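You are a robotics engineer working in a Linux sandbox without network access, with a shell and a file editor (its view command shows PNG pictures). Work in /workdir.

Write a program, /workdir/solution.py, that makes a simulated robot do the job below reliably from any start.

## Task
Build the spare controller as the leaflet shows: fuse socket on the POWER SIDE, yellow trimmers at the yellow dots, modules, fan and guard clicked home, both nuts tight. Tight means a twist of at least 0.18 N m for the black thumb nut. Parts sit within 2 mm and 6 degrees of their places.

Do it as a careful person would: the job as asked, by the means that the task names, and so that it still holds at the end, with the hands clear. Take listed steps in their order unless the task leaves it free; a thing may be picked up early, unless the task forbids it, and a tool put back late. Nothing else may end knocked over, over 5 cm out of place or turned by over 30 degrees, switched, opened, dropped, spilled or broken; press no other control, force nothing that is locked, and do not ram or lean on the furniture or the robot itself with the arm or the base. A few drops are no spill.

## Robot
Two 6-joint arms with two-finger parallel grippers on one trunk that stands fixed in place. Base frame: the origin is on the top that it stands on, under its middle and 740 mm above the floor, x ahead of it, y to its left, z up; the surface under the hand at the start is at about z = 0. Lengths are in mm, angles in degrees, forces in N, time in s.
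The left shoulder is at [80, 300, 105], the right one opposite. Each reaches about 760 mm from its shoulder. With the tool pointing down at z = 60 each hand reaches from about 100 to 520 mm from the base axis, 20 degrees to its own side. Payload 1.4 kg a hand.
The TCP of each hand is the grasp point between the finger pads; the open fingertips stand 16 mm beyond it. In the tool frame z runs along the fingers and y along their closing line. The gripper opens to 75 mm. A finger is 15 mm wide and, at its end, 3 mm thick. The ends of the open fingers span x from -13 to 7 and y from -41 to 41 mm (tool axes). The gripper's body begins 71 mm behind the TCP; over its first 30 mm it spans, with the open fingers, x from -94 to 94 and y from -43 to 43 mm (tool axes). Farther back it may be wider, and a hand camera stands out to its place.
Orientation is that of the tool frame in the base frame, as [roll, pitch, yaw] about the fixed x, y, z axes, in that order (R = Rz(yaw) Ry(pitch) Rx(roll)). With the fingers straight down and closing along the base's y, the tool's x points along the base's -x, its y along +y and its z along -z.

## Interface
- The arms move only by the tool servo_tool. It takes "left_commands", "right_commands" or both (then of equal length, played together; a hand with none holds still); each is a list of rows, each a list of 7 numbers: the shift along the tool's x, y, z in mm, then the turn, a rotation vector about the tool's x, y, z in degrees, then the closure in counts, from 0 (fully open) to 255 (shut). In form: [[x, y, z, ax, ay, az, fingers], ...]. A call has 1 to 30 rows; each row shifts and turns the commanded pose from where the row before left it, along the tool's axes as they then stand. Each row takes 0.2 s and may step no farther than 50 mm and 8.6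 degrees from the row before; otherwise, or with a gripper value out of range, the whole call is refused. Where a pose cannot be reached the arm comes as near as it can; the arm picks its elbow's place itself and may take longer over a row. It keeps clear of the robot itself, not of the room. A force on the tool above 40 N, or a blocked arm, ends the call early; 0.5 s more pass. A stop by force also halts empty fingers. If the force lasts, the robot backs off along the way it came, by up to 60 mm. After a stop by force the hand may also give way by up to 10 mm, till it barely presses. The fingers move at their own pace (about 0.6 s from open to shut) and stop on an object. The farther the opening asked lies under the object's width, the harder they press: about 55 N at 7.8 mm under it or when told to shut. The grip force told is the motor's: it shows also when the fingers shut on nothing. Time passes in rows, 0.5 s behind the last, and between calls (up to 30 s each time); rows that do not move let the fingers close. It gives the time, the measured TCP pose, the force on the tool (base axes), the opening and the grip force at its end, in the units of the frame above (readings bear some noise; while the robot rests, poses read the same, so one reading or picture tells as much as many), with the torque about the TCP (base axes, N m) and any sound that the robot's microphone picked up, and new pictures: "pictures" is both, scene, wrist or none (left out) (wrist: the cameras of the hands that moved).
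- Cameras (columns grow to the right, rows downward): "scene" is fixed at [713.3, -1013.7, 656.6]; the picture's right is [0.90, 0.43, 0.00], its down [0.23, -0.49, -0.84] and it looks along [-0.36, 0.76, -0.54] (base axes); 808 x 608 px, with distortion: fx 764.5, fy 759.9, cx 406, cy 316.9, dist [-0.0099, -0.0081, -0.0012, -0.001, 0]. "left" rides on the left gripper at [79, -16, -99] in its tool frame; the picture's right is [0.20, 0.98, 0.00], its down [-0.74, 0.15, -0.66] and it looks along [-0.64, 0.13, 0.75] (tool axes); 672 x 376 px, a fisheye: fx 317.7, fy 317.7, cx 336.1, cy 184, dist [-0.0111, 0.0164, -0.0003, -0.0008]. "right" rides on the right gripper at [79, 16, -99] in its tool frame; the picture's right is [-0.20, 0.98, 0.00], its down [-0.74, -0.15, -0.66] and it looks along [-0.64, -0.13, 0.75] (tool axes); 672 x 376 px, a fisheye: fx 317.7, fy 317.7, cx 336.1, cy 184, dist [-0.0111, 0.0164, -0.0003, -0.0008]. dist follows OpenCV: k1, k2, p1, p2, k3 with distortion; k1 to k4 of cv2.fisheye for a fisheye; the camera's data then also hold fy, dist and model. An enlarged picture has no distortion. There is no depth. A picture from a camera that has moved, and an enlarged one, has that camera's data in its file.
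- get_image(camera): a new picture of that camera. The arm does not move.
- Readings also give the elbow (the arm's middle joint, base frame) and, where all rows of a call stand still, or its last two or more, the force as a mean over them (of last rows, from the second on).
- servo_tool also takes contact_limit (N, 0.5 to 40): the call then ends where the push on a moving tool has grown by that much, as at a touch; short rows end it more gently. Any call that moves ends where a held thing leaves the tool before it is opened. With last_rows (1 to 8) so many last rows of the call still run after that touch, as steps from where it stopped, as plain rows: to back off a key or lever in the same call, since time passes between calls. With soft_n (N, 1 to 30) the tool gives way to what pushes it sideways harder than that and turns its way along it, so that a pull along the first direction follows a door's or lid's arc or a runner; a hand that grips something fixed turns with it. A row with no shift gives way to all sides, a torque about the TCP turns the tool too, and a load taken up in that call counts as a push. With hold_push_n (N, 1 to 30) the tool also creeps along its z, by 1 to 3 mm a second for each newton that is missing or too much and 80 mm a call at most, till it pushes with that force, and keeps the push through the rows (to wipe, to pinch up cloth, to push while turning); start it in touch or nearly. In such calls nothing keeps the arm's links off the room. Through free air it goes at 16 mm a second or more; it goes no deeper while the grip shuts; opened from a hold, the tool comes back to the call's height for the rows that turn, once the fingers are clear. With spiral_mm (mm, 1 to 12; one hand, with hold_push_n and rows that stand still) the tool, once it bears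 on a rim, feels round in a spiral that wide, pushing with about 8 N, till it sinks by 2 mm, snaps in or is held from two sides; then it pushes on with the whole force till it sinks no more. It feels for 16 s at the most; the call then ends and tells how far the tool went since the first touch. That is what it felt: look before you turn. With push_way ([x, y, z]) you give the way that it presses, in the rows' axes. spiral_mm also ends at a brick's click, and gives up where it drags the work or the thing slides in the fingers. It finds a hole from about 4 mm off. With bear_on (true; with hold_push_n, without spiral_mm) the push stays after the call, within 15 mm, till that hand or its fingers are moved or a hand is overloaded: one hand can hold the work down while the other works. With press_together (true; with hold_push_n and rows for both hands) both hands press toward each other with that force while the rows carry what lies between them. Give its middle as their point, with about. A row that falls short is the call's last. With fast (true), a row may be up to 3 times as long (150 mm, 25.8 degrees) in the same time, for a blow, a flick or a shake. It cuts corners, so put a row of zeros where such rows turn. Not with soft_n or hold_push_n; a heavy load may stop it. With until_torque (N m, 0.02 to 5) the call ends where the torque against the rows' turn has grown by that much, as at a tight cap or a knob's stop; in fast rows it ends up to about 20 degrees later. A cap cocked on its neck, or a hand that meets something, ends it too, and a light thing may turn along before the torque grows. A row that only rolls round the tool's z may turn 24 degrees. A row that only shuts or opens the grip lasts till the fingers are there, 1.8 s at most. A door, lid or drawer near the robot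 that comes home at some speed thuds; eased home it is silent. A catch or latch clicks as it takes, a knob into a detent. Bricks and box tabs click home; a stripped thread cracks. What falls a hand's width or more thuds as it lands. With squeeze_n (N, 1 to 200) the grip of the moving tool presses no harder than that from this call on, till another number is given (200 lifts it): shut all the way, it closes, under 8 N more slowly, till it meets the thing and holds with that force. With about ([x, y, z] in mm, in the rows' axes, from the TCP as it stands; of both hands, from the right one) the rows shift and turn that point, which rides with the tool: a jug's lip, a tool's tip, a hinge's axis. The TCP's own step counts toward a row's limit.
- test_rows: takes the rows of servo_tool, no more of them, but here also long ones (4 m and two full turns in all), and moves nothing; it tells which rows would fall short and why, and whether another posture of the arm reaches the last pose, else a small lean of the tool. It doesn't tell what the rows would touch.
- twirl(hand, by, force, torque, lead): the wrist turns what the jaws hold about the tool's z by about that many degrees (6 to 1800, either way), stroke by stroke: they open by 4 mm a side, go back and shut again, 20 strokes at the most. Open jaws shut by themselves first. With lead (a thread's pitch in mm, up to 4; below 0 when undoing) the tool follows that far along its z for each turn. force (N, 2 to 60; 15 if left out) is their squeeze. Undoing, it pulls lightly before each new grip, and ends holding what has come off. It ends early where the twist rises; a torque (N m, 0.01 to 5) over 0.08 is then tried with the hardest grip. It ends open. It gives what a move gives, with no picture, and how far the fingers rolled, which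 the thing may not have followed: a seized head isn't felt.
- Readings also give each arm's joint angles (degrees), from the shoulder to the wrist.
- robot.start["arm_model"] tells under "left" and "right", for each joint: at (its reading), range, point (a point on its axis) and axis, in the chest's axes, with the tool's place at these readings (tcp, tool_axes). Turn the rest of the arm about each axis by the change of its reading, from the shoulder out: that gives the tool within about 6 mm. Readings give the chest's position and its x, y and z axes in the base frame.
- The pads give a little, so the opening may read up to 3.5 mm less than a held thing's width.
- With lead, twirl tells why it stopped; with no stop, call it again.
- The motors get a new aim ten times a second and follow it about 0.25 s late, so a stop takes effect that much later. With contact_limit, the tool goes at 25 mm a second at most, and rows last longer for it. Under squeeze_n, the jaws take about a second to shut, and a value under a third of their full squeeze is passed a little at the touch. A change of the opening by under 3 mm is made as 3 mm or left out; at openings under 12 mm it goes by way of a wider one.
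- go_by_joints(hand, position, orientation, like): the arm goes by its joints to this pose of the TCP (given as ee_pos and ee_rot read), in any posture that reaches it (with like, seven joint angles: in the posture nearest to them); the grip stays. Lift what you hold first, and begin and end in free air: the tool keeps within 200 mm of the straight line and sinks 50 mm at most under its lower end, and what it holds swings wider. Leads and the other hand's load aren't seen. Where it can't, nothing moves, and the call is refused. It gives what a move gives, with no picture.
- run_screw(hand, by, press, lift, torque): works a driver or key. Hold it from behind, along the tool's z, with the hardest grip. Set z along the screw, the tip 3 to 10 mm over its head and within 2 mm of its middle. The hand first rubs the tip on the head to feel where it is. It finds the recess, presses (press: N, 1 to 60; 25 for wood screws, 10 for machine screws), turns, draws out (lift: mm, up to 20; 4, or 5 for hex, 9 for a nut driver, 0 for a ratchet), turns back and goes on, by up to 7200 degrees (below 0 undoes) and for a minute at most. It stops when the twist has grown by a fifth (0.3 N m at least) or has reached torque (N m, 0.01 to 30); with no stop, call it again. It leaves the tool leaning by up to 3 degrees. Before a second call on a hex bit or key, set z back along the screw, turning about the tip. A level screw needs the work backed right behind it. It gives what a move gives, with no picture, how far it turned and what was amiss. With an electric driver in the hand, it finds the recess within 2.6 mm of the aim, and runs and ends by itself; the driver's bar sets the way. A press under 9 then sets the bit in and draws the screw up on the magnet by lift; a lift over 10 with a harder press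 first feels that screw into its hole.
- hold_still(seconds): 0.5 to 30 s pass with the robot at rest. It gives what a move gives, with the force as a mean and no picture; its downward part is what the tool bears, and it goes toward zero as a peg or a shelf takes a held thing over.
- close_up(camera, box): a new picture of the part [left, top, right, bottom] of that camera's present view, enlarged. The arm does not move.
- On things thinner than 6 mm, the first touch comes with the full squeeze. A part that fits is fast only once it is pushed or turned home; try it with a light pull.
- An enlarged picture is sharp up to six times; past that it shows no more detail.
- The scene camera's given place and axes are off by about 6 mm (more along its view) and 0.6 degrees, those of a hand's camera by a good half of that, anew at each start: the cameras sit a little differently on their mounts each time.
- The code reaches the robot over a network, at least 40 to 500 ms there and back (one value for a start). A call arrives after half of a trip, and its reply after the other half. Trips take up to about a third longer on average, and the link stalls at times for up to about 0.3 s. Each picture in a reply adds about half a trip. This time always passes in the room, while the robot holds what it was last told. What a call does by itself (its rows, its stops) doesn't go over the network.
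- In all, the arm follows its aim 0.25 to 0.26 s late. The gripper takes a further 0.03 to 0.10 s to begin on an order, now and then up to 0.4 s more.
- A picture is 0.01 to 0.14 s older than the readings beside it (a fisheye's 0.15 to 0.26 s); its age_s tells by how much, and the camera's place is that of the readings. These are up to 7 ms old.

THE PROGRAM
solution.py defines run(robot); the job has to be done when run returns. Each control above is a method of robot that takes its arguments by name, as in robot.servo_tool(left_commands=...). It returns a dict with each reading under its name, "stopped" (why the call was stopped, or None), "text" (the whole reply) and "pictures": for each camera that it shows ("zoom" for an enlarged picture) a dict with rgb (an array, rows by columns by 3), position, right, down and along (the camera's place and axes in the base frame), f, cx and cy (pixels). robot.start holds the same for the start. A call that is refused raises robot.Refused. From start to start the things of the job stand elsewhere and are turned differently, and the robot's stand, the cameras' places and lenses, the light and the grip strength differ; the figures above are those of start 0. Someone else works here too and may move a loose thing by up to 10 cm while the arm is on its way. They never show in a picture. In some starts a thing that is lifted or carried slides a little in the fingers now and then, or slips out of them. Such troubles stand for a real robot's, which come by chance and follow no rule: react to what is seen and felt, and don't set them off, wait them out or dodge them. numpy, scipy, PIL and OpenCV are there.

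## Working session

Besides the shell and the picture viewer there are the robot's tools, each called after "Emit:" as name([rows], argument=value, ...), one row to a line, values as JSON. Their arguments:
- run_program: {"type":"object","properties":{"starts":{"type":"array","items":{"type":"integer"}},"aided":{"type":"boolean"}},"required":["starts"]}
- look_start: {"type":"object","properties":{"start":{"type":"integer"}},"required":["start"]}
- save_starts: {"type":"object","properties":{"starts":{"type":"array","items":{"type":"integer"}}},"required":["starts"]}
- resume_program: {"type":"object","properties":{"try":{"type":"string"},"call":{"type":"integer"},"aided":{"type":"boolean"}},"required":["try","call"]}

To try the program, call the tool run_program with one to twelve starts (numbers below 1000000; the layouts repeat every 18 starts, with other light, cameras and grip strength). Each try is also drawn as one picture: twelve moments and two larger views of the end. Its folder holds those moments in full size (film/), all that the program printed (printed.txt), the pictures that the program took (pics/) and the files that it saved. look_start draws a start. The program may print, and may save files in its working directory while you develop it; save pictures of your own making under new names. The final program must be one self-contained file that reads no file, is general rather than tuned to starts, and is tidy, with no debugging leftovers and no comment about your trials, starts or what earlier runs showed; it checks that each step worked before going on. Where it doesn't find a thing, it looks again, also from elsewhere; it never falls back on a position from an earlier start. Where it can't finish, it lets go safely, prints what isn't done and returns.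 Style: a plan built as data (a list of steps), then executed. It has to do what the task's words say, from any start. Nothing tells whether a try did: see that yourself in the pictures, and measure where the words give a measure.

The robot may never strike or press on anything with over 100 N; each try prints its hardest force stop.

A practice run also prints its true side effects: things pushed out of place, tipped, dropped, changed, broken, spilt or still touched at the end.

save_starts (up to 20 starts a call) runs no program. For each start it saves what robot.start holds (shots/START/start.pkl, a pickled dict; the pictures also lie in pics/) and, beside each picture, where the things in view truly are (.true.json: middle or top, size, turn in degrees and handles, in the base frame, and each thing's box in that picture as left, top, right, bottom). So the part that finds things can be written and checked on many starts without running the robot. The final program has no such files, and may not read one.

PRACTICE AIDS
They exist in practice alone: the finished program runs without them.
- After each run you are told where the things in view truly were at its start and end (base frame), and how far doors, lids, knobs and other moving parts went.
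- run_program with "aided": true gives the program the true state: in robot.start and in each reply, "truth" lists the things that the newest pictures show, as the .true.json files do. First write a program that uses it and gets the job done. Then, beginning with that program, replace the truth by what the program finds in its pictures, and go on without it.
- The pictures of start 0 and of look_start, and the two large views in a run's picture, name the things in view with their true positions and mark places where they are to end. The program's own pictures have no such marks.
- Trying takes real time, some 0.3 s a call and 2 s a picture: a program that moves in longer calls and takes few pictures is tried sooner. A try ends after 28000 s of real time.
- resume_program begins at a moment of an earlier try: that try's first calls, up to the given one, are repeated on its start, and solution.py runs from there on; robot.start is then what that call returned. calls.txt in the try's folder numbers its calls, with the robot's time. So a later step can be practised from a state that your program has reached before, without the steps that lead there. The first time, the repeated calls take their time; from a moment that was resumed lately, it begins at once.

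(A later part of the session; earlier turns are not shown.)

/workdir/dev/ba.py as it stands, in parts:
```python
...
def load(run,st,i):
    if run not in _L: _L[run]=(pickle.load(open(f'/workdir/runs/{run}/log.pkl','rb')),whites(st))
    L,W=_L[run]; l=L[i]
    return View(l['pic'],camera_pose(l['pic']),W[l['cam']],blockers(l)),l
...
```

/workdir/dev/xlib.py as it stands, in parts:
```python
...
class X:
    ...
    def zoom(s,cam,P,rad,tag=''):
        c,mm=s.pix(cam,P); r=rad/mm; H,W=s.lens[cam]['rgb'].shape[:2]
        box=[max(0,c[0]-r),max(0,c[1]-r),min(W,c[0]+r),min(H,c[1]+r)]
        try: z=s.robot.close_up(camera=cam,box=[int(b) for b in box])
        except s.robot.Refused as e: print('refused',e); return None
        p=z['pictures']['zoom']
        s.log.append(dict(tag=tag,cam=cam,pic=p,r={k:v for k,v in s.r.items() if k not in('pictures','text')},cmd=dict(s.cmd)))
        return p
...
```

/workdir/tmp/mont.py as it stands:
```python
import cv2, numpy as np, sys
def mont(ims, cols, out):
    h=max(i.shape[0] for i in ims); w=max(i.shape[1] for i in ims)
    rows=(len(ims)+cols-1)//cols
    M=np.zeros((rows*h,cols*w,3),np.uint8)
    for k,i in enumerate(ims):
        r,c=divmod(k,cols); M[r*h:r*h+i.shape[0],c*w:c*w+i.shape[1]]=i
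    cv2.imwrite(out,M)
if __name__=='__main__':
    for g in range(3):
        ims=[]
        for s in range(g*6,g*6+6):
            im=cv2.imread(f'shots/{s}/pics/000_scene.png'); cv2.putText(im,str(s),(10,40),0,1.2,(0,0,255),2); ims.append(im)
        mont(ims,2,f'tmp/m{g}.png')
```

View /workdir/runs/067_start157/film.png

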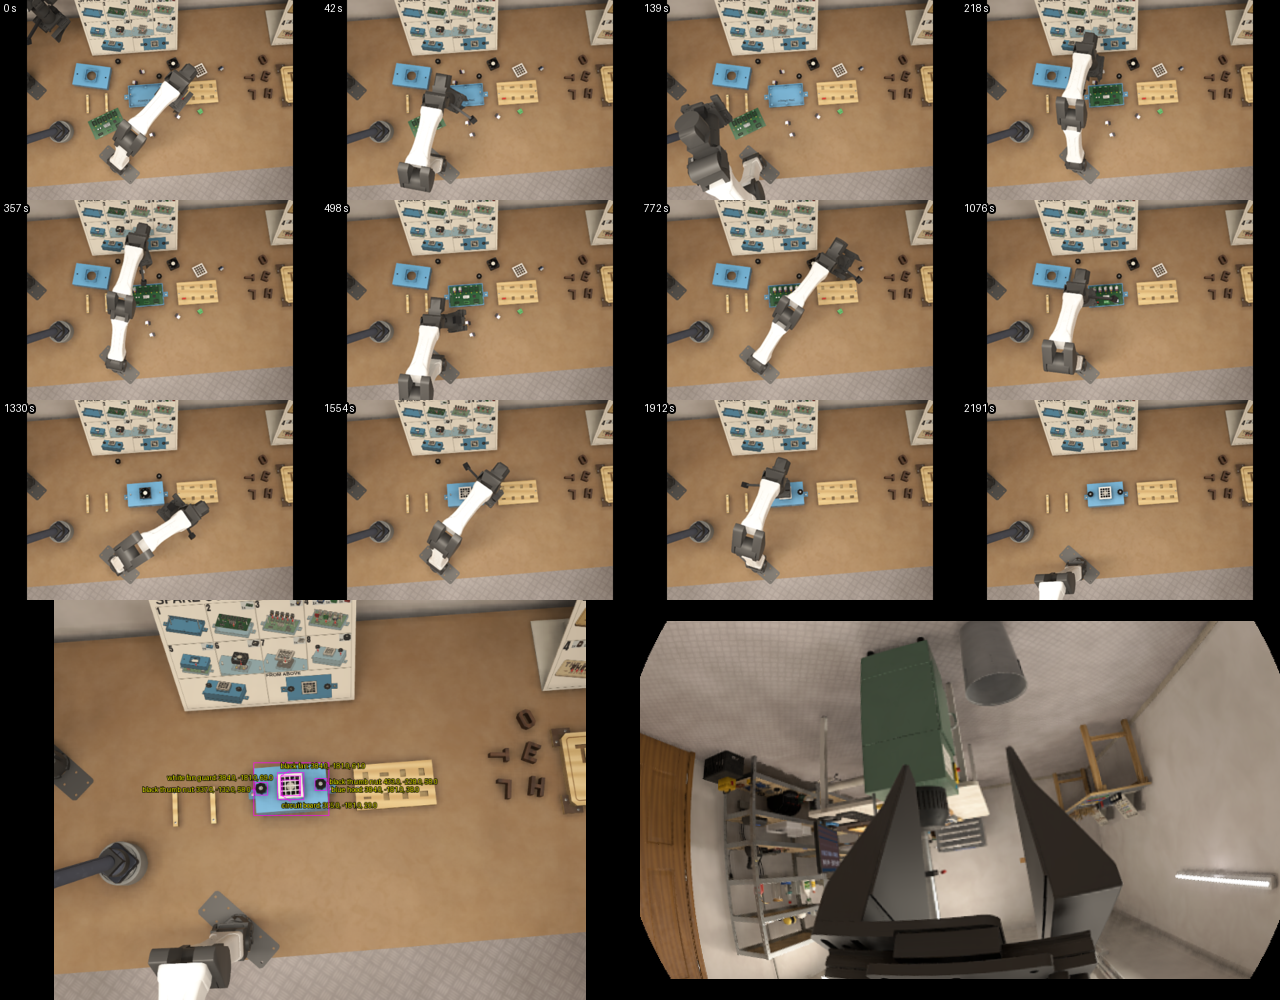

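```bash
cd /workdir && cat tmp/at.py; cat tmp/mm.py | head -30; cat src/h_plan.py; cat src/m_job.py
```

```text
"""lists pics with robot time: at.py run t0 t1"""
import sys,glob,os,json
run=sys.argv[1]; t0,t1=float(sys.argv[2]),float(sys.argv[3])
pics=sorted(glob.glob(f'/workdir/runs/{run}/pics/*.png'),key=lambda f:int(os.path.basename(f).split('_')[0]))[3:]
calls=[l.split() for l in open(f'/workdir/runs/{run}/calls.txt')]
calls=[p for p in calls if p[0].isdigit() and p[3] in('close_up','get_image')]
for p,f in zip(calls,pics):
    if t0<=float(p[1])<=t1:
        j=json.load(open(f[:-3]+'json'))
        print(os.path.basename(f)[:-4],p[0],p[1],[round(x) for x in j['position']],round(j['f']))
import sys,cv2
sys.path.insert(0,'/workdir/tmp')
from mont import mont
out=sys.argv[1]; cols=int(sys.argv[2]); 
sc=1.0; fs=sys.argv[3:]
if fs[0].startswith('x'): sc=float(fs[0][1:]); fs=fs[1:]
ims=[]
for f in fs:
    im=cv2.imread(f)
    if sc!=1: im=cv2.resize(im,None,fx=sc,fy=sc,interpolation=cv2.INTER_AREA if sc<1 else cv2.INTER_CUBIC)
    cv2.putText(im,f.split('/')[-1][:-4],(4,16),0,0.55,(0,0,255),1); ims.append(im)
mont(ims,cols,out)


# ---------------------------------------------------------------- grips and routes

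GRIP_STEP, LYING_LEAN, EASY_REACH = 3, 18, 600
WRIST = rod(-44, 0, 55, (-260, -160), "other", 8)
GAP, TIGHT_GAP, WIDE_GAP = 4.0, 1.6, 7.0    # between an open finger and the part: as a rule, at least, and at best
# Ways to take a part, the cheapest first: cost, skew of the fingers, their slide off its middle, and gap.
MAKESHIFTS = sorted([(0.0, 0, 0, GAP)] + [(0.6 + skew / 25 + abs(slide) / 7, skew, slide, TIGHT_GAP + 0.24 * skew)
                                          for skew in (0, 9, 18, 30) for slide in (0, -3.5, 3.5)])


@cache
def hand_skin(side, opening):
    """Points on the hand, their normals, and the height by which each has to clear things."""
    near = Shape([solid for solid in fingers(opening) if solid.top[0, 2] > 0])
    far = Shape([solid for solid in fingers(opening) if solid.top[0, 2] < 0] + hand_body(side) + [WRIST])
    points, normals = map(np.concatenate, zip(near.skin(3), far.skin(7)))
    return points, normals, 0.7 + 0.02 * norm(points - (0, 0, 16), axis=1)


@cache
def crate(kind, margin):
    """Points on the box round a part, and their normals."""
    corners = kind.shape.corners
    return Shape([box(*zip(corners.min(0) - margin, corners.max(0) + margin), "any")]).skin(6)


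@dataclass
class Grip:
    """The tool's pose in a part's frame, and the part's width between the fingers."""
    pose: np.ndarray
    width: float
    clean: bool             # whether the fingers meet the part nowhere but on the pinch
    final: bool


@cache
def grips_on(kind):
    """For each pinch and either way round, a full circle of grips about the closing line."""
    grips = []
    for pinch, flip in itertools.product(kind.pinches, (1, -1)):
        window = np.array([pinch.x, pinch.y, pinch.z], float)
        middle, half, axis = window.mean(1), np.ptp(window, axis=1) / 2, np.eye(3)[pinch.axis]
        width = 2 * half[pinch.axis]
        skin = np.r_[hand_skin(1, round(width + 1, 1))[0], hand_skin(1, round(width + 2 * GAP))[0]]
        skin = skin[norm(skin, axis=1) < 2 * kind.shape.radius + 16]
        for angle in range(0, 360, GRIP_STEP):
            way = carry(spin(*axis * angle), np.roll(axis, 1))
            frame = np.eye(4)
            frame[:3, :3] = np.c_[np.cross(flip * axis, way), flip * axis, way]
            tip = middle + np.clip(2.5 * way, -1, 1) * (half - 5.25 * abs(frame[:3, 0]))
            frame = placed(frame, tip) @ pose(-FINGER_TIP)
            points = carry(frame, skin)
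            points = points[norm(points - kind.shape.middle, axis=1) < kind.shape.radius, None]
            inside = (points > kind.shape.bounds[:, 0]) & (points < kind.shape.bounds[:, 1])
            grips.append(Grip(frame, width, not inside.all(2).any(), pinch.final))
    return grips


def tilt_of(tools):
    return np.degrees(np.arccos(np.clip(-tools[..., 2, 2], -1, 1)))


@dataclass
class Room:
    """The room that one arm has for one part."""
    arm: Arm
    heights: np.ndarray

    def clearance(self, frames, points, normals, slack=0.0):
        """How far the points stay over everything, in each of these frames."""
        low = (normals @ frames[:, 2, :3].T).min(1) < -0.03
        points, slack = points[low], np.broadcast_to(slack, low.shape)[low]
        worlds = (carry(frames[first:first + 16], points) for first in range(0, len(frames), 16))
        return np.concatenate([(world[..., 2] - on_map(self.heights, world) - slack).min(1) for world in worlds])

    def unbarred(self, tools, width, gap):
        """Whether the fingertips, so far from a part of this width, meet nothing else as they shut."""
        points = FINGER_TIP + np.outer(np.outer(both(1), width / 2 + np.linspace(1, gap, 5)), (0, 1, 0))
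        return self.clearance(tools, points, np.tile(UP, (len(points), 1))) > 0

    def costs(self, tools, opening, headroom=0.0):
        """What it costs to come down to each of these tool poses; endless where the arm cannot."""
        leeway = self.arm.leeway(self.arm.solve(tools))
        if headroom:
            leeway = np.minimum(leeway, self.arm.leeway(self.arm.solve(moved(tools, headroom * UP))) + 2)
        costs, able = np.full(len(tools), np.inf), leeway > 3
        if able.any():
            clear = self.clearance(tools[able], *hand_skin(self.arm.side, round(opening)))
            cost = 0.02 * np.maximum(15 - leeway[able], 0) + 0.002 * tilt_of(tools[able])
            costs[able] = np.where(clear > 0, cost, np.inf)
        return costs

    def table(self, frames, grips, gap, headroom=0.0):
        """The costs of all grips on a part in each of these frames, which differ only in place and yaw."""
        costs = np.full((len(frames), len(grips)), np.inf)
        for number, grip in enumerate(grips):
            tool = frames[0] @ grip.pose
            if abs(tool[2, 1]) < 0.6 and tilt_of(tool) < 64:
                costs[:, number] = self.costs(frames @ grip.pose, grip.width + 2 * gap, headroom)
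                if gap > GAP:
                    costs[~self.unbarred(frames @ grip.pose, grip.width, gap), number] = np.inf
        return costs


@dataclass
class Goal:
    """Where a part is to go, and how it may be held on the way down to there."""
    poses: list
    headroom: float
    tilt: float

    def costs(self, room, grips, give=0.0):
        """For each of the poses and each grip."""
        costs = []
        for frame in self.poses:
            tilts = tilt_of(frame @ np.array([grip.pose for grip in grips]))
            cost = room.table(moved(frame, give * UP)[None], grips, TIGHT_GAP, self.headroom)[0]
            able = (tilts <= self.tilt + 2 * give) & [grip.final for grip in grips]
            costs.append(np.where(able, cost + 0.01 * tilts, np.inf))
        return np.array(costs)


@dataclass
class Pick:
    """How a part is to be taken hold of."""
    room: Room
    grip: Grip
    gap: float
    approach: np.ndarray    # the tool's pose in the part's frame before the fingers shut
    cost: float
    makeshift: bool


@dataclass
class Drag:
    """How a part is to be drawn along by a fingertip."""
    arm: Arm
    approach: np.ndarray
    shift: np.ndarray
    cost: float


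def fingertip_on(point, attitudes):
    """Tool poses with the lowest edge of the shut fingers on a point."""
    edges = FINGER_TIP + (5.25, 2.8, 0) * np.clip(-3 * attitudes[..., 2, :3], -1, 1)
    tools = attitudes.copy()
    tools[..., :3, 3] = point - (attitudes[..., :3, :3] @ edges[..., None])[..., 0]
    return tools


def any_attitudes(random, count, tilt):
    """Tool attitudes that lean no farther than this."""
    first, lean, last = random.uniform(size=(3, count))
    return turning(2, 360 * first) @ turning(1, 180 - tilt * lean) @ turning(2, 360 * last)


def lean_cost(lean, most):
    return 0.5 * (lean / max(most, 1)) ** 2


def with_leans(costs, most):
    """A part that is let go with a lean needs only the room of the grip that is so much steeper."""
    circles, steps = costs.reshape(costs.shape[:2] + (-1, 360 // GRIP_STEP)), most // GRIP_STEP
    return np.min([np.roll(circles, step, -1) + lean_cost(step * GRIP_STEP, most)
                   for step in range(-steps, steps + 1)], 0).reshape(costs.shape)


class Route:
    """The cheapest chain of grips and stopovers that takes a thing to its goal."""

    def __init__(self, bench, thing, goal, random, direct=True, stops=120):
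        self.thing, self.kind, self.grips = thing, thing.kind, grips_on(thing.kind)
        self.goal, self.random = goal, random
        self.rooms = [Room(arm, bench.heights(arm, thing)) for arm in bench.arms]
        extras = np.where([grip.clean for grip in self.grips], 1.0, np.inf)
        extras = extras + [[0.7 * (not arm.calibrated)] for arm in bench.arms]
        self.stops, self.leans = zip(*(list(self.find_stops(bench, stops, bench.bare))
                                       or self.find_stops(bench, stops, bench.bare | ~bench.seen)))
        tables = [self.table(frames) for frames in self.stops]
        picks = np.concatenate(tables) + extras
        drops = np.concatenate([with_leans(table, lean) for table, lean in zip(tables, self.leans)])
        places = np.concatenate(self.stops)[:, :2, 3]
        detours = sum(norm(places - end[:2, 3], axis=1) for end in (thing.pose, goal.poses[0])) / 2000
        values = finals = np.array([goal.costs(room, self.grips).min(0) for room in self.rooms])
        for _ in range(4):
            self.worth = np.minimum((picks + values).min((1, 2)), np.inf if direct else 9) + detours
            firsts = (drops + self.worth[:, None, None]).min(0)
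            values = np.minimum(firsts, finals)
        self.values = (values if direct else firsts) + extras      # the cost from each arm and grip on

    def table(self, frames, grips=None, gap=GAP):
        return np.stack([room.table(frames, grips or self.grips, gap) for room in self.rooms], 1)

    def pick(self, whim, anyhow=False):
        """The best first grip, or None. A whim lets chance have a say; anyhow, one that leads nowhere will do."""
        thing, best, choice = self.thing, np.inf, None
        values = np.where([grip.clean for grip in self.grips], np.zeros((2, 1)), np.inf) if anyhow else self.values
        for run in (10, 360 // GRIP_STEP):
            values = values + whim * self.random.uniform(size=(2, len(self.grips) // run)).repeat(run, 1)
        for extra, skew, slide, gap in MAKESHIFTS:
            if values.min() + extra >= best:
                break
            frames = pose(thing.middle) @ turning(2, [-skew, skew]) @ pose(-thing.middle) @ thing.pose
            grips = [replace(grip, pose=moved(grip.pose, slide * np.cross(thing.pose[2, :3], grip.pose[:3, 1])))
                     for grip in self.grips]
            totals = self.table(frames, grips, gap) + values + extra
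            if totals.min() < best:
                frame, arm, number = np.unravel_index(totals.argmin(), totals.shape)
                approach = inv(thing.pose) @ frames[frame] @ grips[number].pose
                best = totals.min()
                choice = Pick(self.rooms[arm], grips[number], gap, approach, best, extra > 1)
                DEV("pick cost", data=best + 100 * skew + 1000 * (slide != 0), quiet=None)
        while choice and choice.gap < WIDE_GAP and (opening := choice.grip.width + 2 * choice.gap + 4) < FULL_OPENING:
            if choice.room.costs((thing.pose @ choice.approach)[None], opening + 3)[0] == np.inf:
                break
            choice.gap += 2
        return choice

    def drag(self, anyhow=False):
        """The best way to draw the part to where it can be taken hold of, or anyhow toward its goal; or None."""
        thing, count = self.thing, 200
        ways, lengths = turning(2, self.random.uniform(0, 360, count))[:, :3, 0], self.random.uniform(15, 130, count)
        frames = np.array([moved(thing.pose, shift) for shift in ways * lengths[:, None]])
        body = carry(thing.pose, self.random.permutation(crate(self.kind, -3)[0])[:200])
        swept = body + np.linspace(4, lengths + 5, 24)[..., None, None] * ways[:, None]
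        bumps = (on_map(np.minimum(*(room.heights for room in self.rooms)), swept) > thing.foot + 2).mean(2)
        costs = 20 * bumps.max(0) + lengths / 400
        reaches = [norm(np.r_[frames, [thing.pose]][:, :2, 3] - room.arm.foot[:2], axis=1) for room in self.rooms]
        *after, before = np.min(reaches, 0)
        costs[np.array(after) > max(before - 8, EASY_REACH)] = np.inf
        if anyhow:
            costs += norm(frames[:, :2, 3] - self.goal.poses[0][:2, 3], axis=1) / 50
        else:
            costs += (self.table(frames) + self.values).min((1, 2))
        attitudes, best = any_attitudes(self.random, 1500, 62), None
        for number in np.argsort(costs)[:np.isfinite(costs).sum()]:
            if best and best.cost < costs[number] + 1.5:
                break
            for drag in self.tows(ways[number] * lengths[number], attitudes, costs[number], anyhow):
                best = drag if best is None or drag.cost < best.cost else best
        return best

    def tows(self, shift, attitudes, cost, anyhow):
        """The drags by which either arm can shift the part so. A slanting fingertip has little hold on its top."""
        thing, way, tilts = self.thing, shift / norm(shift), tilt_of(attitudes)
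        risks = np.where(tilts > 40, 4 if anyhow else np.inf, 0), 5.3 - 5 * abs(way @ thing.pose[:3, :3]).max()
        for room, (point, risk) in itertools.product(self.rooms, zip(thing.towing_points(way), risks)):
            tools = fingertip_on(point, attitudes)
            efforts = 0.03 * tilts + risk + (not room.arm.calibrated)
            for share in (0, 0.5, 1):
                able = np.isfinite(efforts)
                efforts[able] += room.costs(moved(tools[able], share * shift), 0)
            if efforts.min() < np.inf:
                yield Drag(room.arm, inv(thing.pose) @ tools[efforts.argmin()], shift, 0.5 + cost + efforts.min())

    def find_stops(self, bench, count, free):
        """For each rest of the part: poses on free bench, and with what lean it may be let go in them."""
        random = self.random
        taken = ~free | (np.minimum(*(room.heights for room in self.rooms)) > 0)
        space = cv2.distanceTransform(np.uint8(~taken), cv2.DIST_L2, 3)
        points = bench.one("base").middle[:2] + random.uniform(-420, 420, (60 * count, 2))
        size = np.ptp(self.kind.shape.corners, axis=0)
        roomy = np.min([norm(points - arm.foot[:2], axis=1) for arm in bench.arms], 0) > 190
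        points = points[roomy & (on_map(space, points) > max(size[1] / 2 + 10, 30))][:10 * count]
        rests = [(np.eye(4), self.kind.lean)] + [(rest, LYING_LEAN) for rest in self.kind.lying]
        up = self.thing.pose[2, :3]
        rests += [(rest, 0) for rest in self.kind.fallen if angle_between(rest[2, :3], up) < 40]
        if up[2] < -0.7 and not self.kind.lying:    # from its head it gets to its feet only by way of its flank
            rests += [(rest, self.kind.lean) for rest in ON_FLANK]
        for rest, lean in rests:
            frames = turning(2, random.uniform(0, 360, len(points))) @ self.kind.resting(rest, np.zeros(2))
            frames[:, :2, 3] += points
            frames = frames[~on_map(taken, carry(frames, crate(self.kind, 10)[0][::5])).any(1)]
            if len(frames):
                yield frames[random.permutation(len(frames))[:count]], lean

    def stopover(self, pick):
        """The best pose in which to let go of the part as it is held."""
        hold, best, choice = pick.room.arm.hold, np.inf, None
        worths = np.split(self.worth, np.cumsum([len(frames) for frames in self.stops]))
        options = [(frames, worth, lean, lean_cost(lean, most))
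                   for frames, worth, most in zip(self.stops, worths, self.leans)
                   for lean in sorted(range(-most - 2, most + 3), key=abs)]
        for drop, (frames, worth, lean, extra), turn in itertools.product((0, 2, 5, 10, 20), options, self.kind.turns):
            extra += drop / 3
            frames = frames @ turn @ inv(hold) @ spin(y=lean) @ hold
            frames[:, 2, 3] -= self.kind.foot(frames[0])
            tools = moved(frames @ inv(hold), drop * UP)
            if extra + 1 < best and tilt_of(tools[0]) < 68 and abs(tools[0, 2, 1]) < 0.3:
                costs = pick.room.costs(tools, pick.grip.width + 2 * GAP) + np.minimum(worth, 12) + extra
                if costs.min() < best:
                    best, choice = costs.min(), moved(frames[costs.argmin()], drop * UP)
                    DEV("stopover", data=np.r_[lean, tilt_of(tools[0]), best, drop, choice[2, 2]], quiet=None)
        return choice


# ---------------------------------------------------------------- the job

ATTEMPTS = 10


class Job(Fitter):
    """Works through the plan, and starts a step afresh when something goes wrong in it."""

    def __init__(self, robot):
        super().__init__(robot)
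        self.troubles = 0       # how often the present step has gone wrong
        self.drags = 0          # how many drags there have been since the last pick
        self.journey = None     # the route and the pick of the part that was taken last
        self.offered = None     # the arm and the part, from when that is let go on its seat until it is fast

    def choose(self, route):
        """The first move of a route. A drag may serve better than a makeshift grip, but not time after time."""
        move = route.pick(whim=0.4 * self.troubles)
        if move is None or move.makeshift:
            drag = route.drag()
            DEV("choose", data=np.r_[move.cost if move else -1, drag.cost if drag else -1, self.drags])
            if move is None or drag and drag.cost + 0.5 * self.drags < move.cost:
                move = drag
        move = move or route.pick(whim=1, anyhow=True) or route.drag(anyhow=True)
        self.drags = self.drags + 1 if isinstance(move, Drag) else 0
        return move

    def take(self, thing, goal, direct):
        """Does the first stage of a thing's way to the goal; gives the arm if that then holds it."""
        for _ in range(3):
            route = Route(self.bench, thing, goal, self.random, direct)
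            move = self.choose(route)
            if move is None:
                raise Trouble(f"the {thing.kind.name} cannot be taken hold of")
            if isinstance(move, Drag):
                DEV("drag " + thing.kind.name + " " + move.arm.name, data=np.r_[move.shift, tilt_of(thing.pose @ move.approach), thing.middle])
                return self.drag(thing, move)
            DEV("route " + thing.kind.name + " " + move.room.arm.name, data=np.r_[LAST[0], move.gap, move.grip.width, tilt_of(thing.pose @ move.approach), thing.middle])
            self.journey = route, move
            if self.pick(thing, move):
                return move.room.arm
        raise Trouble(f"the {thing.kind.name} does not lie where it seems to")

    def put_aside(self, arm):
        route, pick = self.journey
        frame = route.stopover(pick)
        self.set_down(arm, moved(arm.tool, -(arm.tool @ arm.hold)[2, 3] * UP) @ arm.hold if frame is None else frame)

    def fetch(self, step):
        """Gets a part for this step into a hand, held so that it can be fitted; gives arm and seat."""
        goal, point = self.goal(step), self.seat(step)[:3, 3]
        for _ in range(9):
            thing = self.find(step.part, point)
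            arm = self.take(thing, goal, direct=True)
            if arm:
                pick = self.journey[1]
                costs = goal.costs(pick.room, [replace(pick.grip, pose=inv(arm.hold))], give=1.5)[:, 0]
                if costs.min() < np.inf:
                    return arm, goal.poses[costs.argmin()]
                self.put_aside(arm)
            point = thing.middle
        raise Trouble(f"the {step.part} cannot be brought into a fit hold")

    def clear_way(self, step):
        """Takes out whatever else lies in or on the work."""
        base = self.bench.one("base")
        for _ in range(12):
            strays = [each for each in self.bench.loose() if base.spans(each.middle) and each.kind.name != step.part]
            if not strays:
                return
            thing = self.find(strays[0].kind.name, strays[0].middle)
            later = next(each for each in PLAN if each.part == thing.kind.name)
            seat = base.pose @ pose((*later.seat[:2], 30))
            goal = Goal([seat @ turn for turn in thing.kind.turns], later.headroom, later.tilt)
            if base.spans(thing.middle) and (arm := self.take(thing, goal, direct=False)):
                self.put_aside(arm)
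        raise Trouble("the work cannot be cleared")

    def fit(self, step):
        if self.offered is None:
            self.clear_way(step)
            arm, seat = self.fetch(step)
            checkpoint(self, step.title + " held")
            self.offer(arm, step, seat)
            self.offered = arm, arm.held
            self.let_go(arm)
            checkpoint(self, step.title + " offered")
        arm, thing = self.offered
        getattr(self, step.fasten)(arm, step, thing)
        thing.pose, thing.seated, thing.error = nearest(thing.kind, self.seat(step), thing.pose), True, 1.0
        self.offered = None
        checkpoint(self, step.title + " done")

    def recover(self):
        """Empties the hands and takes them clear."""
        for arm in self.arms:
            thing = arm.held
            if arm.tool[2, 3] > 250 and not thing:
                continue
            arm.command = None
            arm.send([np.zeros(6)])
            if thing and arm.opening > 2:
                self.lift(arm, 25)
                self.put_aside(arm)
                continue
            if thing:
                thing.pose, arm.held = arm.tool @ arm.hold, None
                thing.pose, thing.error = moved(thing.pose, -thing.foot * UP), 20.0
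            arm.open_to(max(arm.opening + 2 * GAP, 13))
            self.lift(arm, HOVER)

    def persist(self, title, action, *arguments):
        """Tries an action until it works; False if it never does."""
        for self.troubles in range(ATTEMPTS):
            try:
                if self.troubles:
                    self.recover()
                action(*arguments)
                return True
            except Exception as trouble:
                print(f"{title}: {trouble}")
                DEV("TROUBLE " + title, data=trouble_text(trouble))
                if isinstance(trouble, Misfit):
                    self.offered = None
        return False

    def withdraw(self):
        with suppress(Exception):
            self.recover()
        for arm in self.arms:
            if arm.held:
                self.touch_down(arm, moved(arm.tool, -(arm.tool @ arm.hold)[2, 3] * UP))
                self.let_go(arm)
            self.park(arm)

    def work(self, plan):
        """Does the steps in their order; gives those that are not done."""
        if not self.persist("getting bearings", self.get_bearings):
            return plan
        checkpoint(self, "bearings")
        for number, step in enumerate(plan):
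            if not self.persist(step.title, self.fit, step):
                return plan[number:]
        return []


def run(robot):
    job = Job(robot)
    left = job.work(PLAN)
    with suppress(Exception):
        job.withdraw()
    print("Not done: " + ", ".join(step.title for step in left) if left else "The controller is built.")
```

```bash
cd /workdir && python tmp/mm.py tmp/ends067.png 4 x0.5 $(for s in 156 157 163 166 169 178 183 186 191 203; do ls runs/067_start$s/film/11_*.png; done); ls runs/067_start157/pics | head -10; ls runs/067_start157/pics | wc -l; cat runs/067_start157/pics/$(ls runs/067_start157/pics | grep json | sed -n 100p)
```

```text
000_left.json
000_left.png
000_right.json
000_right.png
000_scene.json
000_scene.png
007_scene.json
007_scene.png
008_zoom.json
008_zoom.png
440
{"position": [424.6, -373.2, 186.7], "right": [0.9941, -0.0515, -0.0958], "down": [-0.0377, -0.9894, 0.1407], "along": [-0.102, -0.1362, -0.9855], "f": 1480.4, "cx": 320.7, "cy": 638.1, "age_s": 0.239}
```

```bash
cd /workdir && cat > tmp/prehood.py <<'EOF'
"""prehood.py run start:x:y ... -> the last pictures that show the whole open board, rectified from above"""
import sys,glob,os,json,cv2,numpy as np
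sys.path.insert(0,'/workdir/tmp')
from mont import mont
run=sys.argv[1]; ims=[]
for spec in sys.argv[2:]:
    s,x,y,yaw=spec.split(':'); x,y,yaw=float(x),float(y),np.radians(float(yaw))
    pics=sorted(glob.glob(f'/workdir/runs/{run}_start{s}/pics/*zoom.png'),key=lambda f:int(os.path.basename(f).split('_')[0]))
    u,v=np.meshgrid(np.linspace(-95,95,570),np.linspace(65,-65,390))
    P=np.stack([x+u*np.cos(yaw)-v*np.sin(yaw),y+u*np.sin(yaw)+v*np.cos(yaw),np.full(u.shape,22.)],-1)
    best=None
    for f in pics:
        j=json.load(open(f[:-3]+'json')); im=cv2.imread(f)
        d=P-j['position']; z=d@j['along']
        if z.min()<=0: continue
        mx=(j['cx']+j['f']*(d@j['right'])/z).astype('f4'); my=(j['cy']+j['f']*(d@j['down'])/z).astype('f4')
        inside=((mx>0)&(my>0)&(mx<im.shape[1])&(my<im.shape[0]))[70:320,90:480].mean()
        if inside<0.9: continue
        w=cv2.remap(im,mx,my,cv2.INTER_LINEAR); c=w[70:320,90:480].astype(int)
        g=((c[...,1]>c[...,2]+12)&(c[...,1]>c[...,0]+8)).mean()
        if g>0.25: best=(f,w)
    f,w=best; cv2.putText(w,s+' '+os.path.basename(f),(4,16),0,0.55,(0,0,255),1); ims.append(w)
mont(ims,3,'/workdir/tmp/prehood.png')
EOF
python tmp/prehood.py 067 156:295:350:-90 157:385:-180:-45 163:385:-180:-45 166:295:450:-90 169:385:-180:-45 178:385:-180:-45 183:295:450:-90 186:295:550:-90 191:295:50:-90 203:295:50:-90
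```

```text
(no output)
```

View /workdir/tmp/ends067.png

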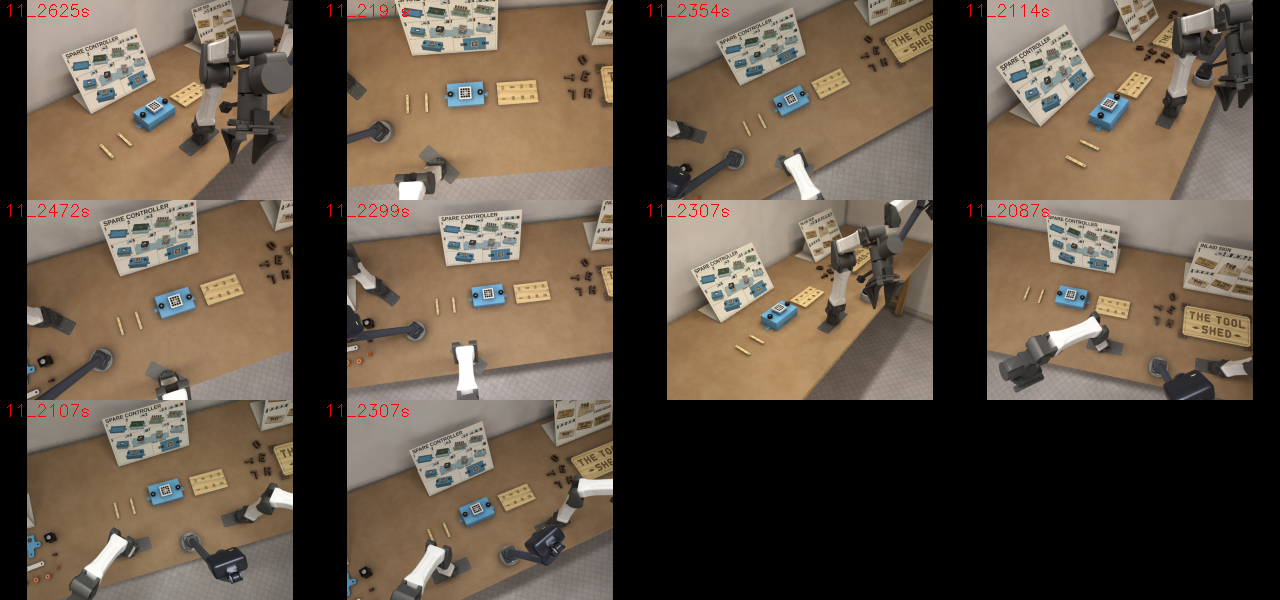

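View /workdir/tmp/prehood.png

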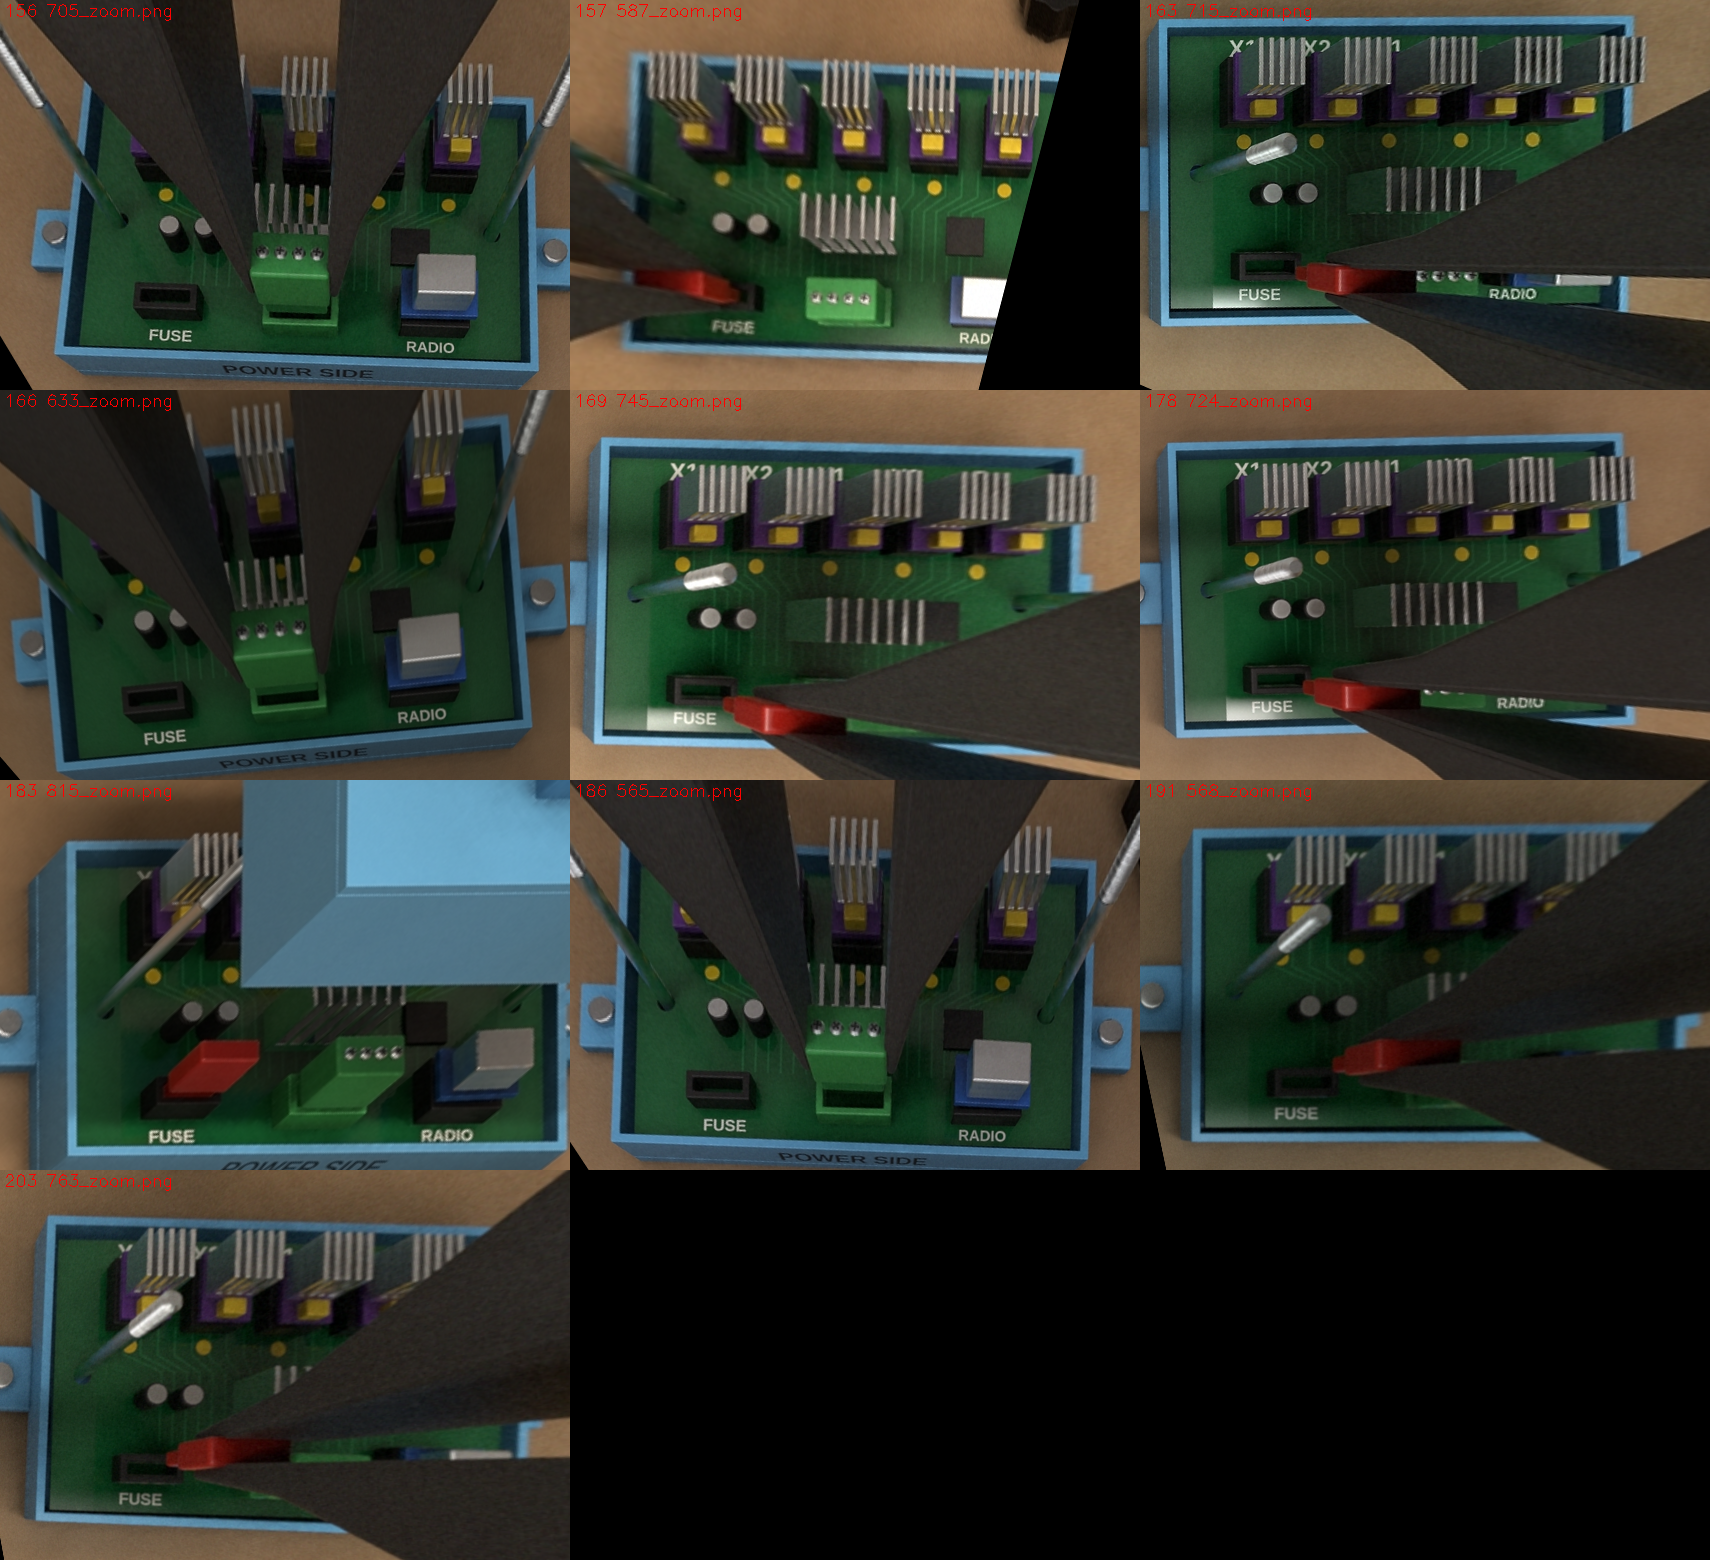

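```bash
cd /workdir && cat src/l_fit.py
```

```text
# ---------------------------------------------------------------- fitting

STUD_SHOULDER = 51.6        # from this height down, the studs fill the holes of board and hood
PRESS_LIMIT = 36
FLEX = 0.22                 # how far the pressing fingertips stray outward for each mm that the arm gives
NUT_TORQUE, THREAD_PITCH, WINDING_STEP, NUT_OPENING = 0.42, 0.85, 7.5, 38
NUT_GRIP = pose(5 * UP) @ spin(x=180) @ pose(-FINGER_TIP)


@dataclass
class Step:
    """One part to be fitted."""
    title: str
    part: str
    host: str               # what it goes on
    seat: tuple             # its place in the host's frame
    fasten: str             # how it goes home: it rests, clicks or screws
    mouth: float            # how far above its place it first meets what guides it
    headroom: float         # how far above its place it clears everything
    tilt: float = 6         # how far the hand may lean
    pecks: int = 1          # how often it is tried round its aim before the hand feels for the mouth
    watched: bool = False   # whether it hides its host from the hand's camera
    pushes: tuple = ((18, 0), (24, 0))      # force and sway of each push in the grip, till it clicks


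def module(title, part, socket):
    return Step(title, part, "board", (*socket, BOARD_TOP), "click", SOCKET_TOP - BOARD_TOP, 30,
                pushes=((18, 0), (24, 0), (20, 5), (20, 8), (26, 11)))


PLAN = [
    Step("board", "board", "base", (0, 0, POST_TOP), "rest", STUD_SHOULDER - POST_TOP, 70, tilt=25),
    *[module(f"driver {number}", "driver", socket) for number, socket in enumerate(DRIVER_SOCKETS, 1)],
    module("radio", "radio", RADIO_SOCKET),
    module("terminal block", "terminal block", TERMINAL_SOCKET),
    module("fuse", "fuse", FUSE_SOCKET),
    Step("hood", "hood", "base", (0, 0, RIM), "rest", STUD_SHOULDER - RIM - HOOD_TOP + 3, 62, tilt=25, watched=True),
    Step("fan", "fan", "hood", (0, 0, HOOD_TOP), "click", 9.7, 22, tilt=10),
    Step("guard", "guard", "hood", (0, 0, HOOD_TOP + 14.5), "click", 6, 22, tilt=10),
    *[Step(f"nut {number}", "nut", "hood", (x, 0, HOOD_TOP), "screw", STUD_TOP - RIM - HOOD_TOP, 30, tilt=1, pecks=7)
      for number, x in enumerate(both(STUD_X), 1)],
]


class Misfit(Trouble):
    """A part lies on its seat in a way that only taking it off again can mend."""


class Fitter(Handler):
    """Puts a held part on its seat, and fastens it."""

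    def seat(self, step):
        return self.bench.one(step.host).pose @ pose(step.seat)

    def goal(self, step):
        return Goal([self.seat(step) @ turn for turn in KINDS[step.part].turns], step.headroom, step.tilt)

    def over(self, arm, seat, height):
        """The joints that hold the part at a height over its seat."""
        return arm.solve(seat @ pose(height * UP) @ inv(arm.hold))

    def height(self, arm, seat):
        return (inv(seat) @ arm.tool @ arm.hold)[2, 3]

    def lower(self, arm, seat, start, end):
        heights = np.linspace(start, end, 1 + int(np.ceil(abs(start - end) / 4)))
        self.go(arm, [self.over(arm, seat, height) for height in heights], stride=6)

    def look_again(self, arm, step, seat):
        """Measures the hold, and gives the seat as it is seen from where the hand is, or as it was last seen."""
        host = self.bench.one(step.host)
        self.sense_hold(arm)
        if tilt_of(seat @ inv(arm.hold)) > step.tilt + 12:
            raise Trouble(f"the {step.part} has turned in the fingers")
        if not step.watched:
            seen = self.sight(arm, host, 6, (2, 0.7))
        elif (over := self.watch(arm.held, host)) is None:
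            return seat
        else:
            seen = upright(arm.tool @ arm.hold @ inv(over))
            seen[2, 3] = host.pose[2, 3]
        seat = nearest(KINDS[step.part], seen @ pose(step.seat), seat)
        DEV("line up", data=offset(np.eye(4), inv(seat) @ arm.tool @ arm.hold))
        return seat

    def entered(self, arm, step, seat):
        return self.robot.clicked or self.height(arm, seat) < step.mouth - min(3, step.mouth / 2)

    def feel(self, arm, step, seat):
        """Feels round for the mouth for as long as the part sinks; tells whether it is in."""
        before = np.inf
        while not self.entered(arm, step, seat) and self.height(arm, seat) < before - 5:
            before = self.height(arm, seat)
            arm.bear_down(8, spiral_mm=4)
            DEV("spiral", data=np.r_[offset(np.eye(4), inv(seat) @ arm.tool @ arm.hold), arm.read("ft_force")])
        return self.entered(arm, step, seat)

    def enter(self, arm, step, seat):
        """Takes the part into its mouth, and gives its seat."""
        self.travel(arm, self.over(arm, seat, step.headroom))
        for height in (step.mouth + 22, step.mouth + 4):
            if height < step.headroom - 8:
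                seat = self.look_again(arm, step, seat)
                self.lower(arm, seat, self.height(arm, seat), height)
        catch = step.mouth
        for radius in (0.9, 1.5, 1.0, 2.0):
            seat = self.look_again(arm, step, seat)
            catch = max(catch, self.height(arm, seat) - 8)
            for peck in range(step.pecks):
                aim = seat @ pose(carry(spin(z=137.5 * peck), (radius * min(peck, 1), 0, 0)))
                self.lower(arm, aim, catch + 4, catch + 2.5)
                arm.settle(self.over(arm, aim, catch + 2.5), 0.7)
                DEV("before", data=offset(np.eye(4), inv(seat) @ arm.tool @ arm.hold))
                self.lower(arm, aim, catch, step.mouth - 6.5)
                DEV("enter", data=np.r_[offset(np.eye(4), inv(seat) @ arm.tool @ arm.hold), arm.read("ft_force")])
                if self.entered(arm, step, seat):
                    return seat
                catch = max(self.height(arm, seat) + 1, step.mouth)
            if self.feel(arm, step, seat):
                return seat
            self.lower(arm, seat, catch + 7, catch + 4)
        raise Trouble(f"the {step.part} does not go in")

    def offer(self, arm, step, seat):
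        """Takes the held part down onto its seat, as far as it goes."""
        self.robot.clicked = False
        seat = self.enter(arm, step, seat)
        if step.fasten == "click":
            for force, sway in step.pushes:
                if not self.robot.clicked:
                    arm.bear_down(force, sway)
                    DEV("pushed", data=np.r_[offset(np.eye(4), inv(seat) @ arm.tool @ arm.hold), force, arm.read("ft_force")])
        else:
            height = self.height(arm, seat)
            self.lower(arm, seat, height, min(height, 5))
            self.touch_down(arm, seat @ inv(arm.hold))

    def misfit(self, arm, step, thing):
        """How far a part is seen to be from its place, less what an error along the line of sight explains."""
        seen = thing.pose = self.sight(arm, thing, 6, (2, 2, 3, 2, 2, 3))
        seat = nearest(thing.kind, self.sight(arm, self.bench.one(step.host), 6, (2, 0.7)) @ pose(step.seat), seen)
        miss, ray = offset(np.eye(4), inv(seat) @ seen), carry(inv(seat) @ arm.tool, arm.mount[:3, 3])
        ray /= norm(ray)
        return miss - np.r_[ray, 0, 0, 0] * (miss[:2] @ ray[:2]) / (ray[:2] @ ray[:2] + 0.3)

    def check(self, arm, step, thing, rise):
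        """Makes sure, if need be from several sides, that a part is over its place and no higher than this."""
        for look in range(3):
            if look or step.watched:
                arm = self.face(thing.middle, 150 + thing.kind.shape.radius, slant=50 if step.watched else 30) or arm
            with suppress(Trouble):
                miss = self.misfit(arm, step, thing)
                DEV("CHECK " + step.title, data=miss)
                lean = 15 if step.fasten == "click" and miss[2] < 2.8 else 6    # pressing rights a plug that is in
                if norm(miss[:2]) < 3 and -3.5 < miss[2] < rise and norm(miss[3:5]) < lean:
                    return
        raise Misfit(f"the {step.part} does not sit in its place")

    def rest(self, arm, step, thing):
        self.check(arm, step, thing, 2.5)

    def press(self, arm, step, thing):
        """Sets the shut fingers on a part, and steers its top over its place as they press, until it clicks."""
        host, height = self.bench.one(step.host), thing.kind.shape.corners[:, 2].max() + 1
        lean = height * thing.pose[:3, 2] * (1, 1, 0)
        tools = fingertip_on(carry(self.seat(step), height * UP), any_attitudes(self.random, 2000, 15))
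        costs = Room(arm, self.bench.heights(arm, thing)).costs(tools, 0) + 0.02 * tilt_of(tools)
        tool = tools[np.argmin(costs + norm(np.nan_to_num(arm.solve(tools)) - arm.joints, axis=1) / 200)]
        arm.open_to(40, now=False)
        self.travel(arm, arm.above(tool, HOVER))
        tool = self.sight(arm, host, 6, (2, 0.7)) @ inv(host.pose) @ tool
        self.touch(arm, moved(tool, lean), depth=6)
        for _ in range(40):
            moved_by = carry(arm.tool - tool, FINGER_TIP)
            stray = moved_by * (1, 1, 0) + 0.3 * lean + FLEX * max(-moved_by[2], 0) * arm.outward
            DEV("poked", data=np.r_[stray[:2], (arm.tool - tool)[2, 3], lean[:2], arm.read("ft_force")])
            if self.robot.clicked or arm.read("ft_force")[2] > PRESS_LIMIT:
                break
            if not arm.send([np.r_[-(0.6 * stray + 2.5 * (UP + FLEX * arm.outward)) @ arm.tool[:3, :3], 0, 0, 0]]):
                break
        arm.relax()
        self.lift(arm, HOVER)

    def click(self, arm, step, thing):
        """Presses a part home, unless it has been heard to click already."""
        for _ in range(6):
            if not self.robot.clicked:
                self.check(arm, step, thing, step.mouth + 1)
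                self.press(arm, step, thing)
        if not self.robot.clicked:
            raise Misfit(f"the {step.part} does not click home")

    def longest_stroke(self, arm, nut):
        """Grips in a nut's frame that turn it clockwise, from a pair of its flats on, as far as the arm can."""
        grips = turning(2, -np.arange(0, 600, WINDING_STEP)) @ NUT_GRIP
        tools = upright(nut.pose) @ grips
        joints = arm.solve(tools)
        able = np.isfinite(Room(arm, self.bench.heights(arm, nut)).costs(tools, NUT_OPENING)) & (arm.leeway(joints) > 7)
        return max((grips[first:first + np.argmin(np.r_[able[first:first + 31], False])]
                    for first in range(0, 48, round(45 / WINDING_STEP))), key=len)

    def stroke(self, arm, nut):
        """Takes a new grip on a nut and turns it; tells whether it has come tight."""
        grips = self.longest_stroke(arm, nut)
        arm.open_to(NUT_OPENING)
        self.travel(arm, arm.above(upright(nut.pose) @ grips[0], 18))
        nut.pose = upright(self.sight(arm, nut, 6, (3, 3, 2, 1, 1, 8)))
        tools = nut.pose @ grips
        self.go(arm, arm.rise(arm.solve(tools[0]), 16)[::-1], stride=6)
        arm.settle(arm.solve(tools[0]), 1.0, 1)
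        arm.open_to(0)
        if abs(arm.opening - 24.5) > 3:
            raise Trouble("the fingers missed the nut")
        path = [joints for joints in arm.solve(moved(tools[1:], -3 * UP)) if arm.leeway(joints) > 0]
        arm.follow(path, until_torque=0.6 * NUT_TORQUE)
        DEV("stroke", data=np.r_[len(path), arm.read("moment")[2] * 100, arm.read("ft_force"), arm.joints[5], arm.opening, nut.pose[:3, 3]])
        for joints in path:
            if joints[5] > arm.joints[5] + 3 and arm.read("moment")[2] < NUT_TORQUE:
                self.go(arm, [joints])
                DEV("notch", data=np.r_[arm.read("moment")[2] * 100, arm.read("ft_force"), arm.joints[5], arm.opening])
        turned = arm.rolled(tools[0])
        nut.pose = nut.pose @ pose(-THREAD_PITCH * turned / 360 * UP, (0, 0, -turned))
        return arm.read("moment")[2] >= NUT_TORQUE

    def screw(self, arm, step, nut):
        """Winds a nut down until it is tight on its seat."""
        if not nut.seated:
            self.check(arm, step, nut, step.mouth - 2)
            nut.seated = True
        arm = max(self.arms, key=lambda each: len(self.longest_stroke(each, nut)) + 12 * (each is arm))
        if not arm.calibrated:
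            self.calibrate(arm)
        if not any(self.stroke(arm, nut) for _ in range(30)):
            raise Trouble("the nut does not come tight")
        arm.relax()
        arm.open_to(NUT_OPENING)
        self.lift(arm, 25)
        try:
            self.check(arm, step, nut, 3.5)
        except Misfit as misfit:
            raise Trouble("the nut binds above its seat") from misfit
```

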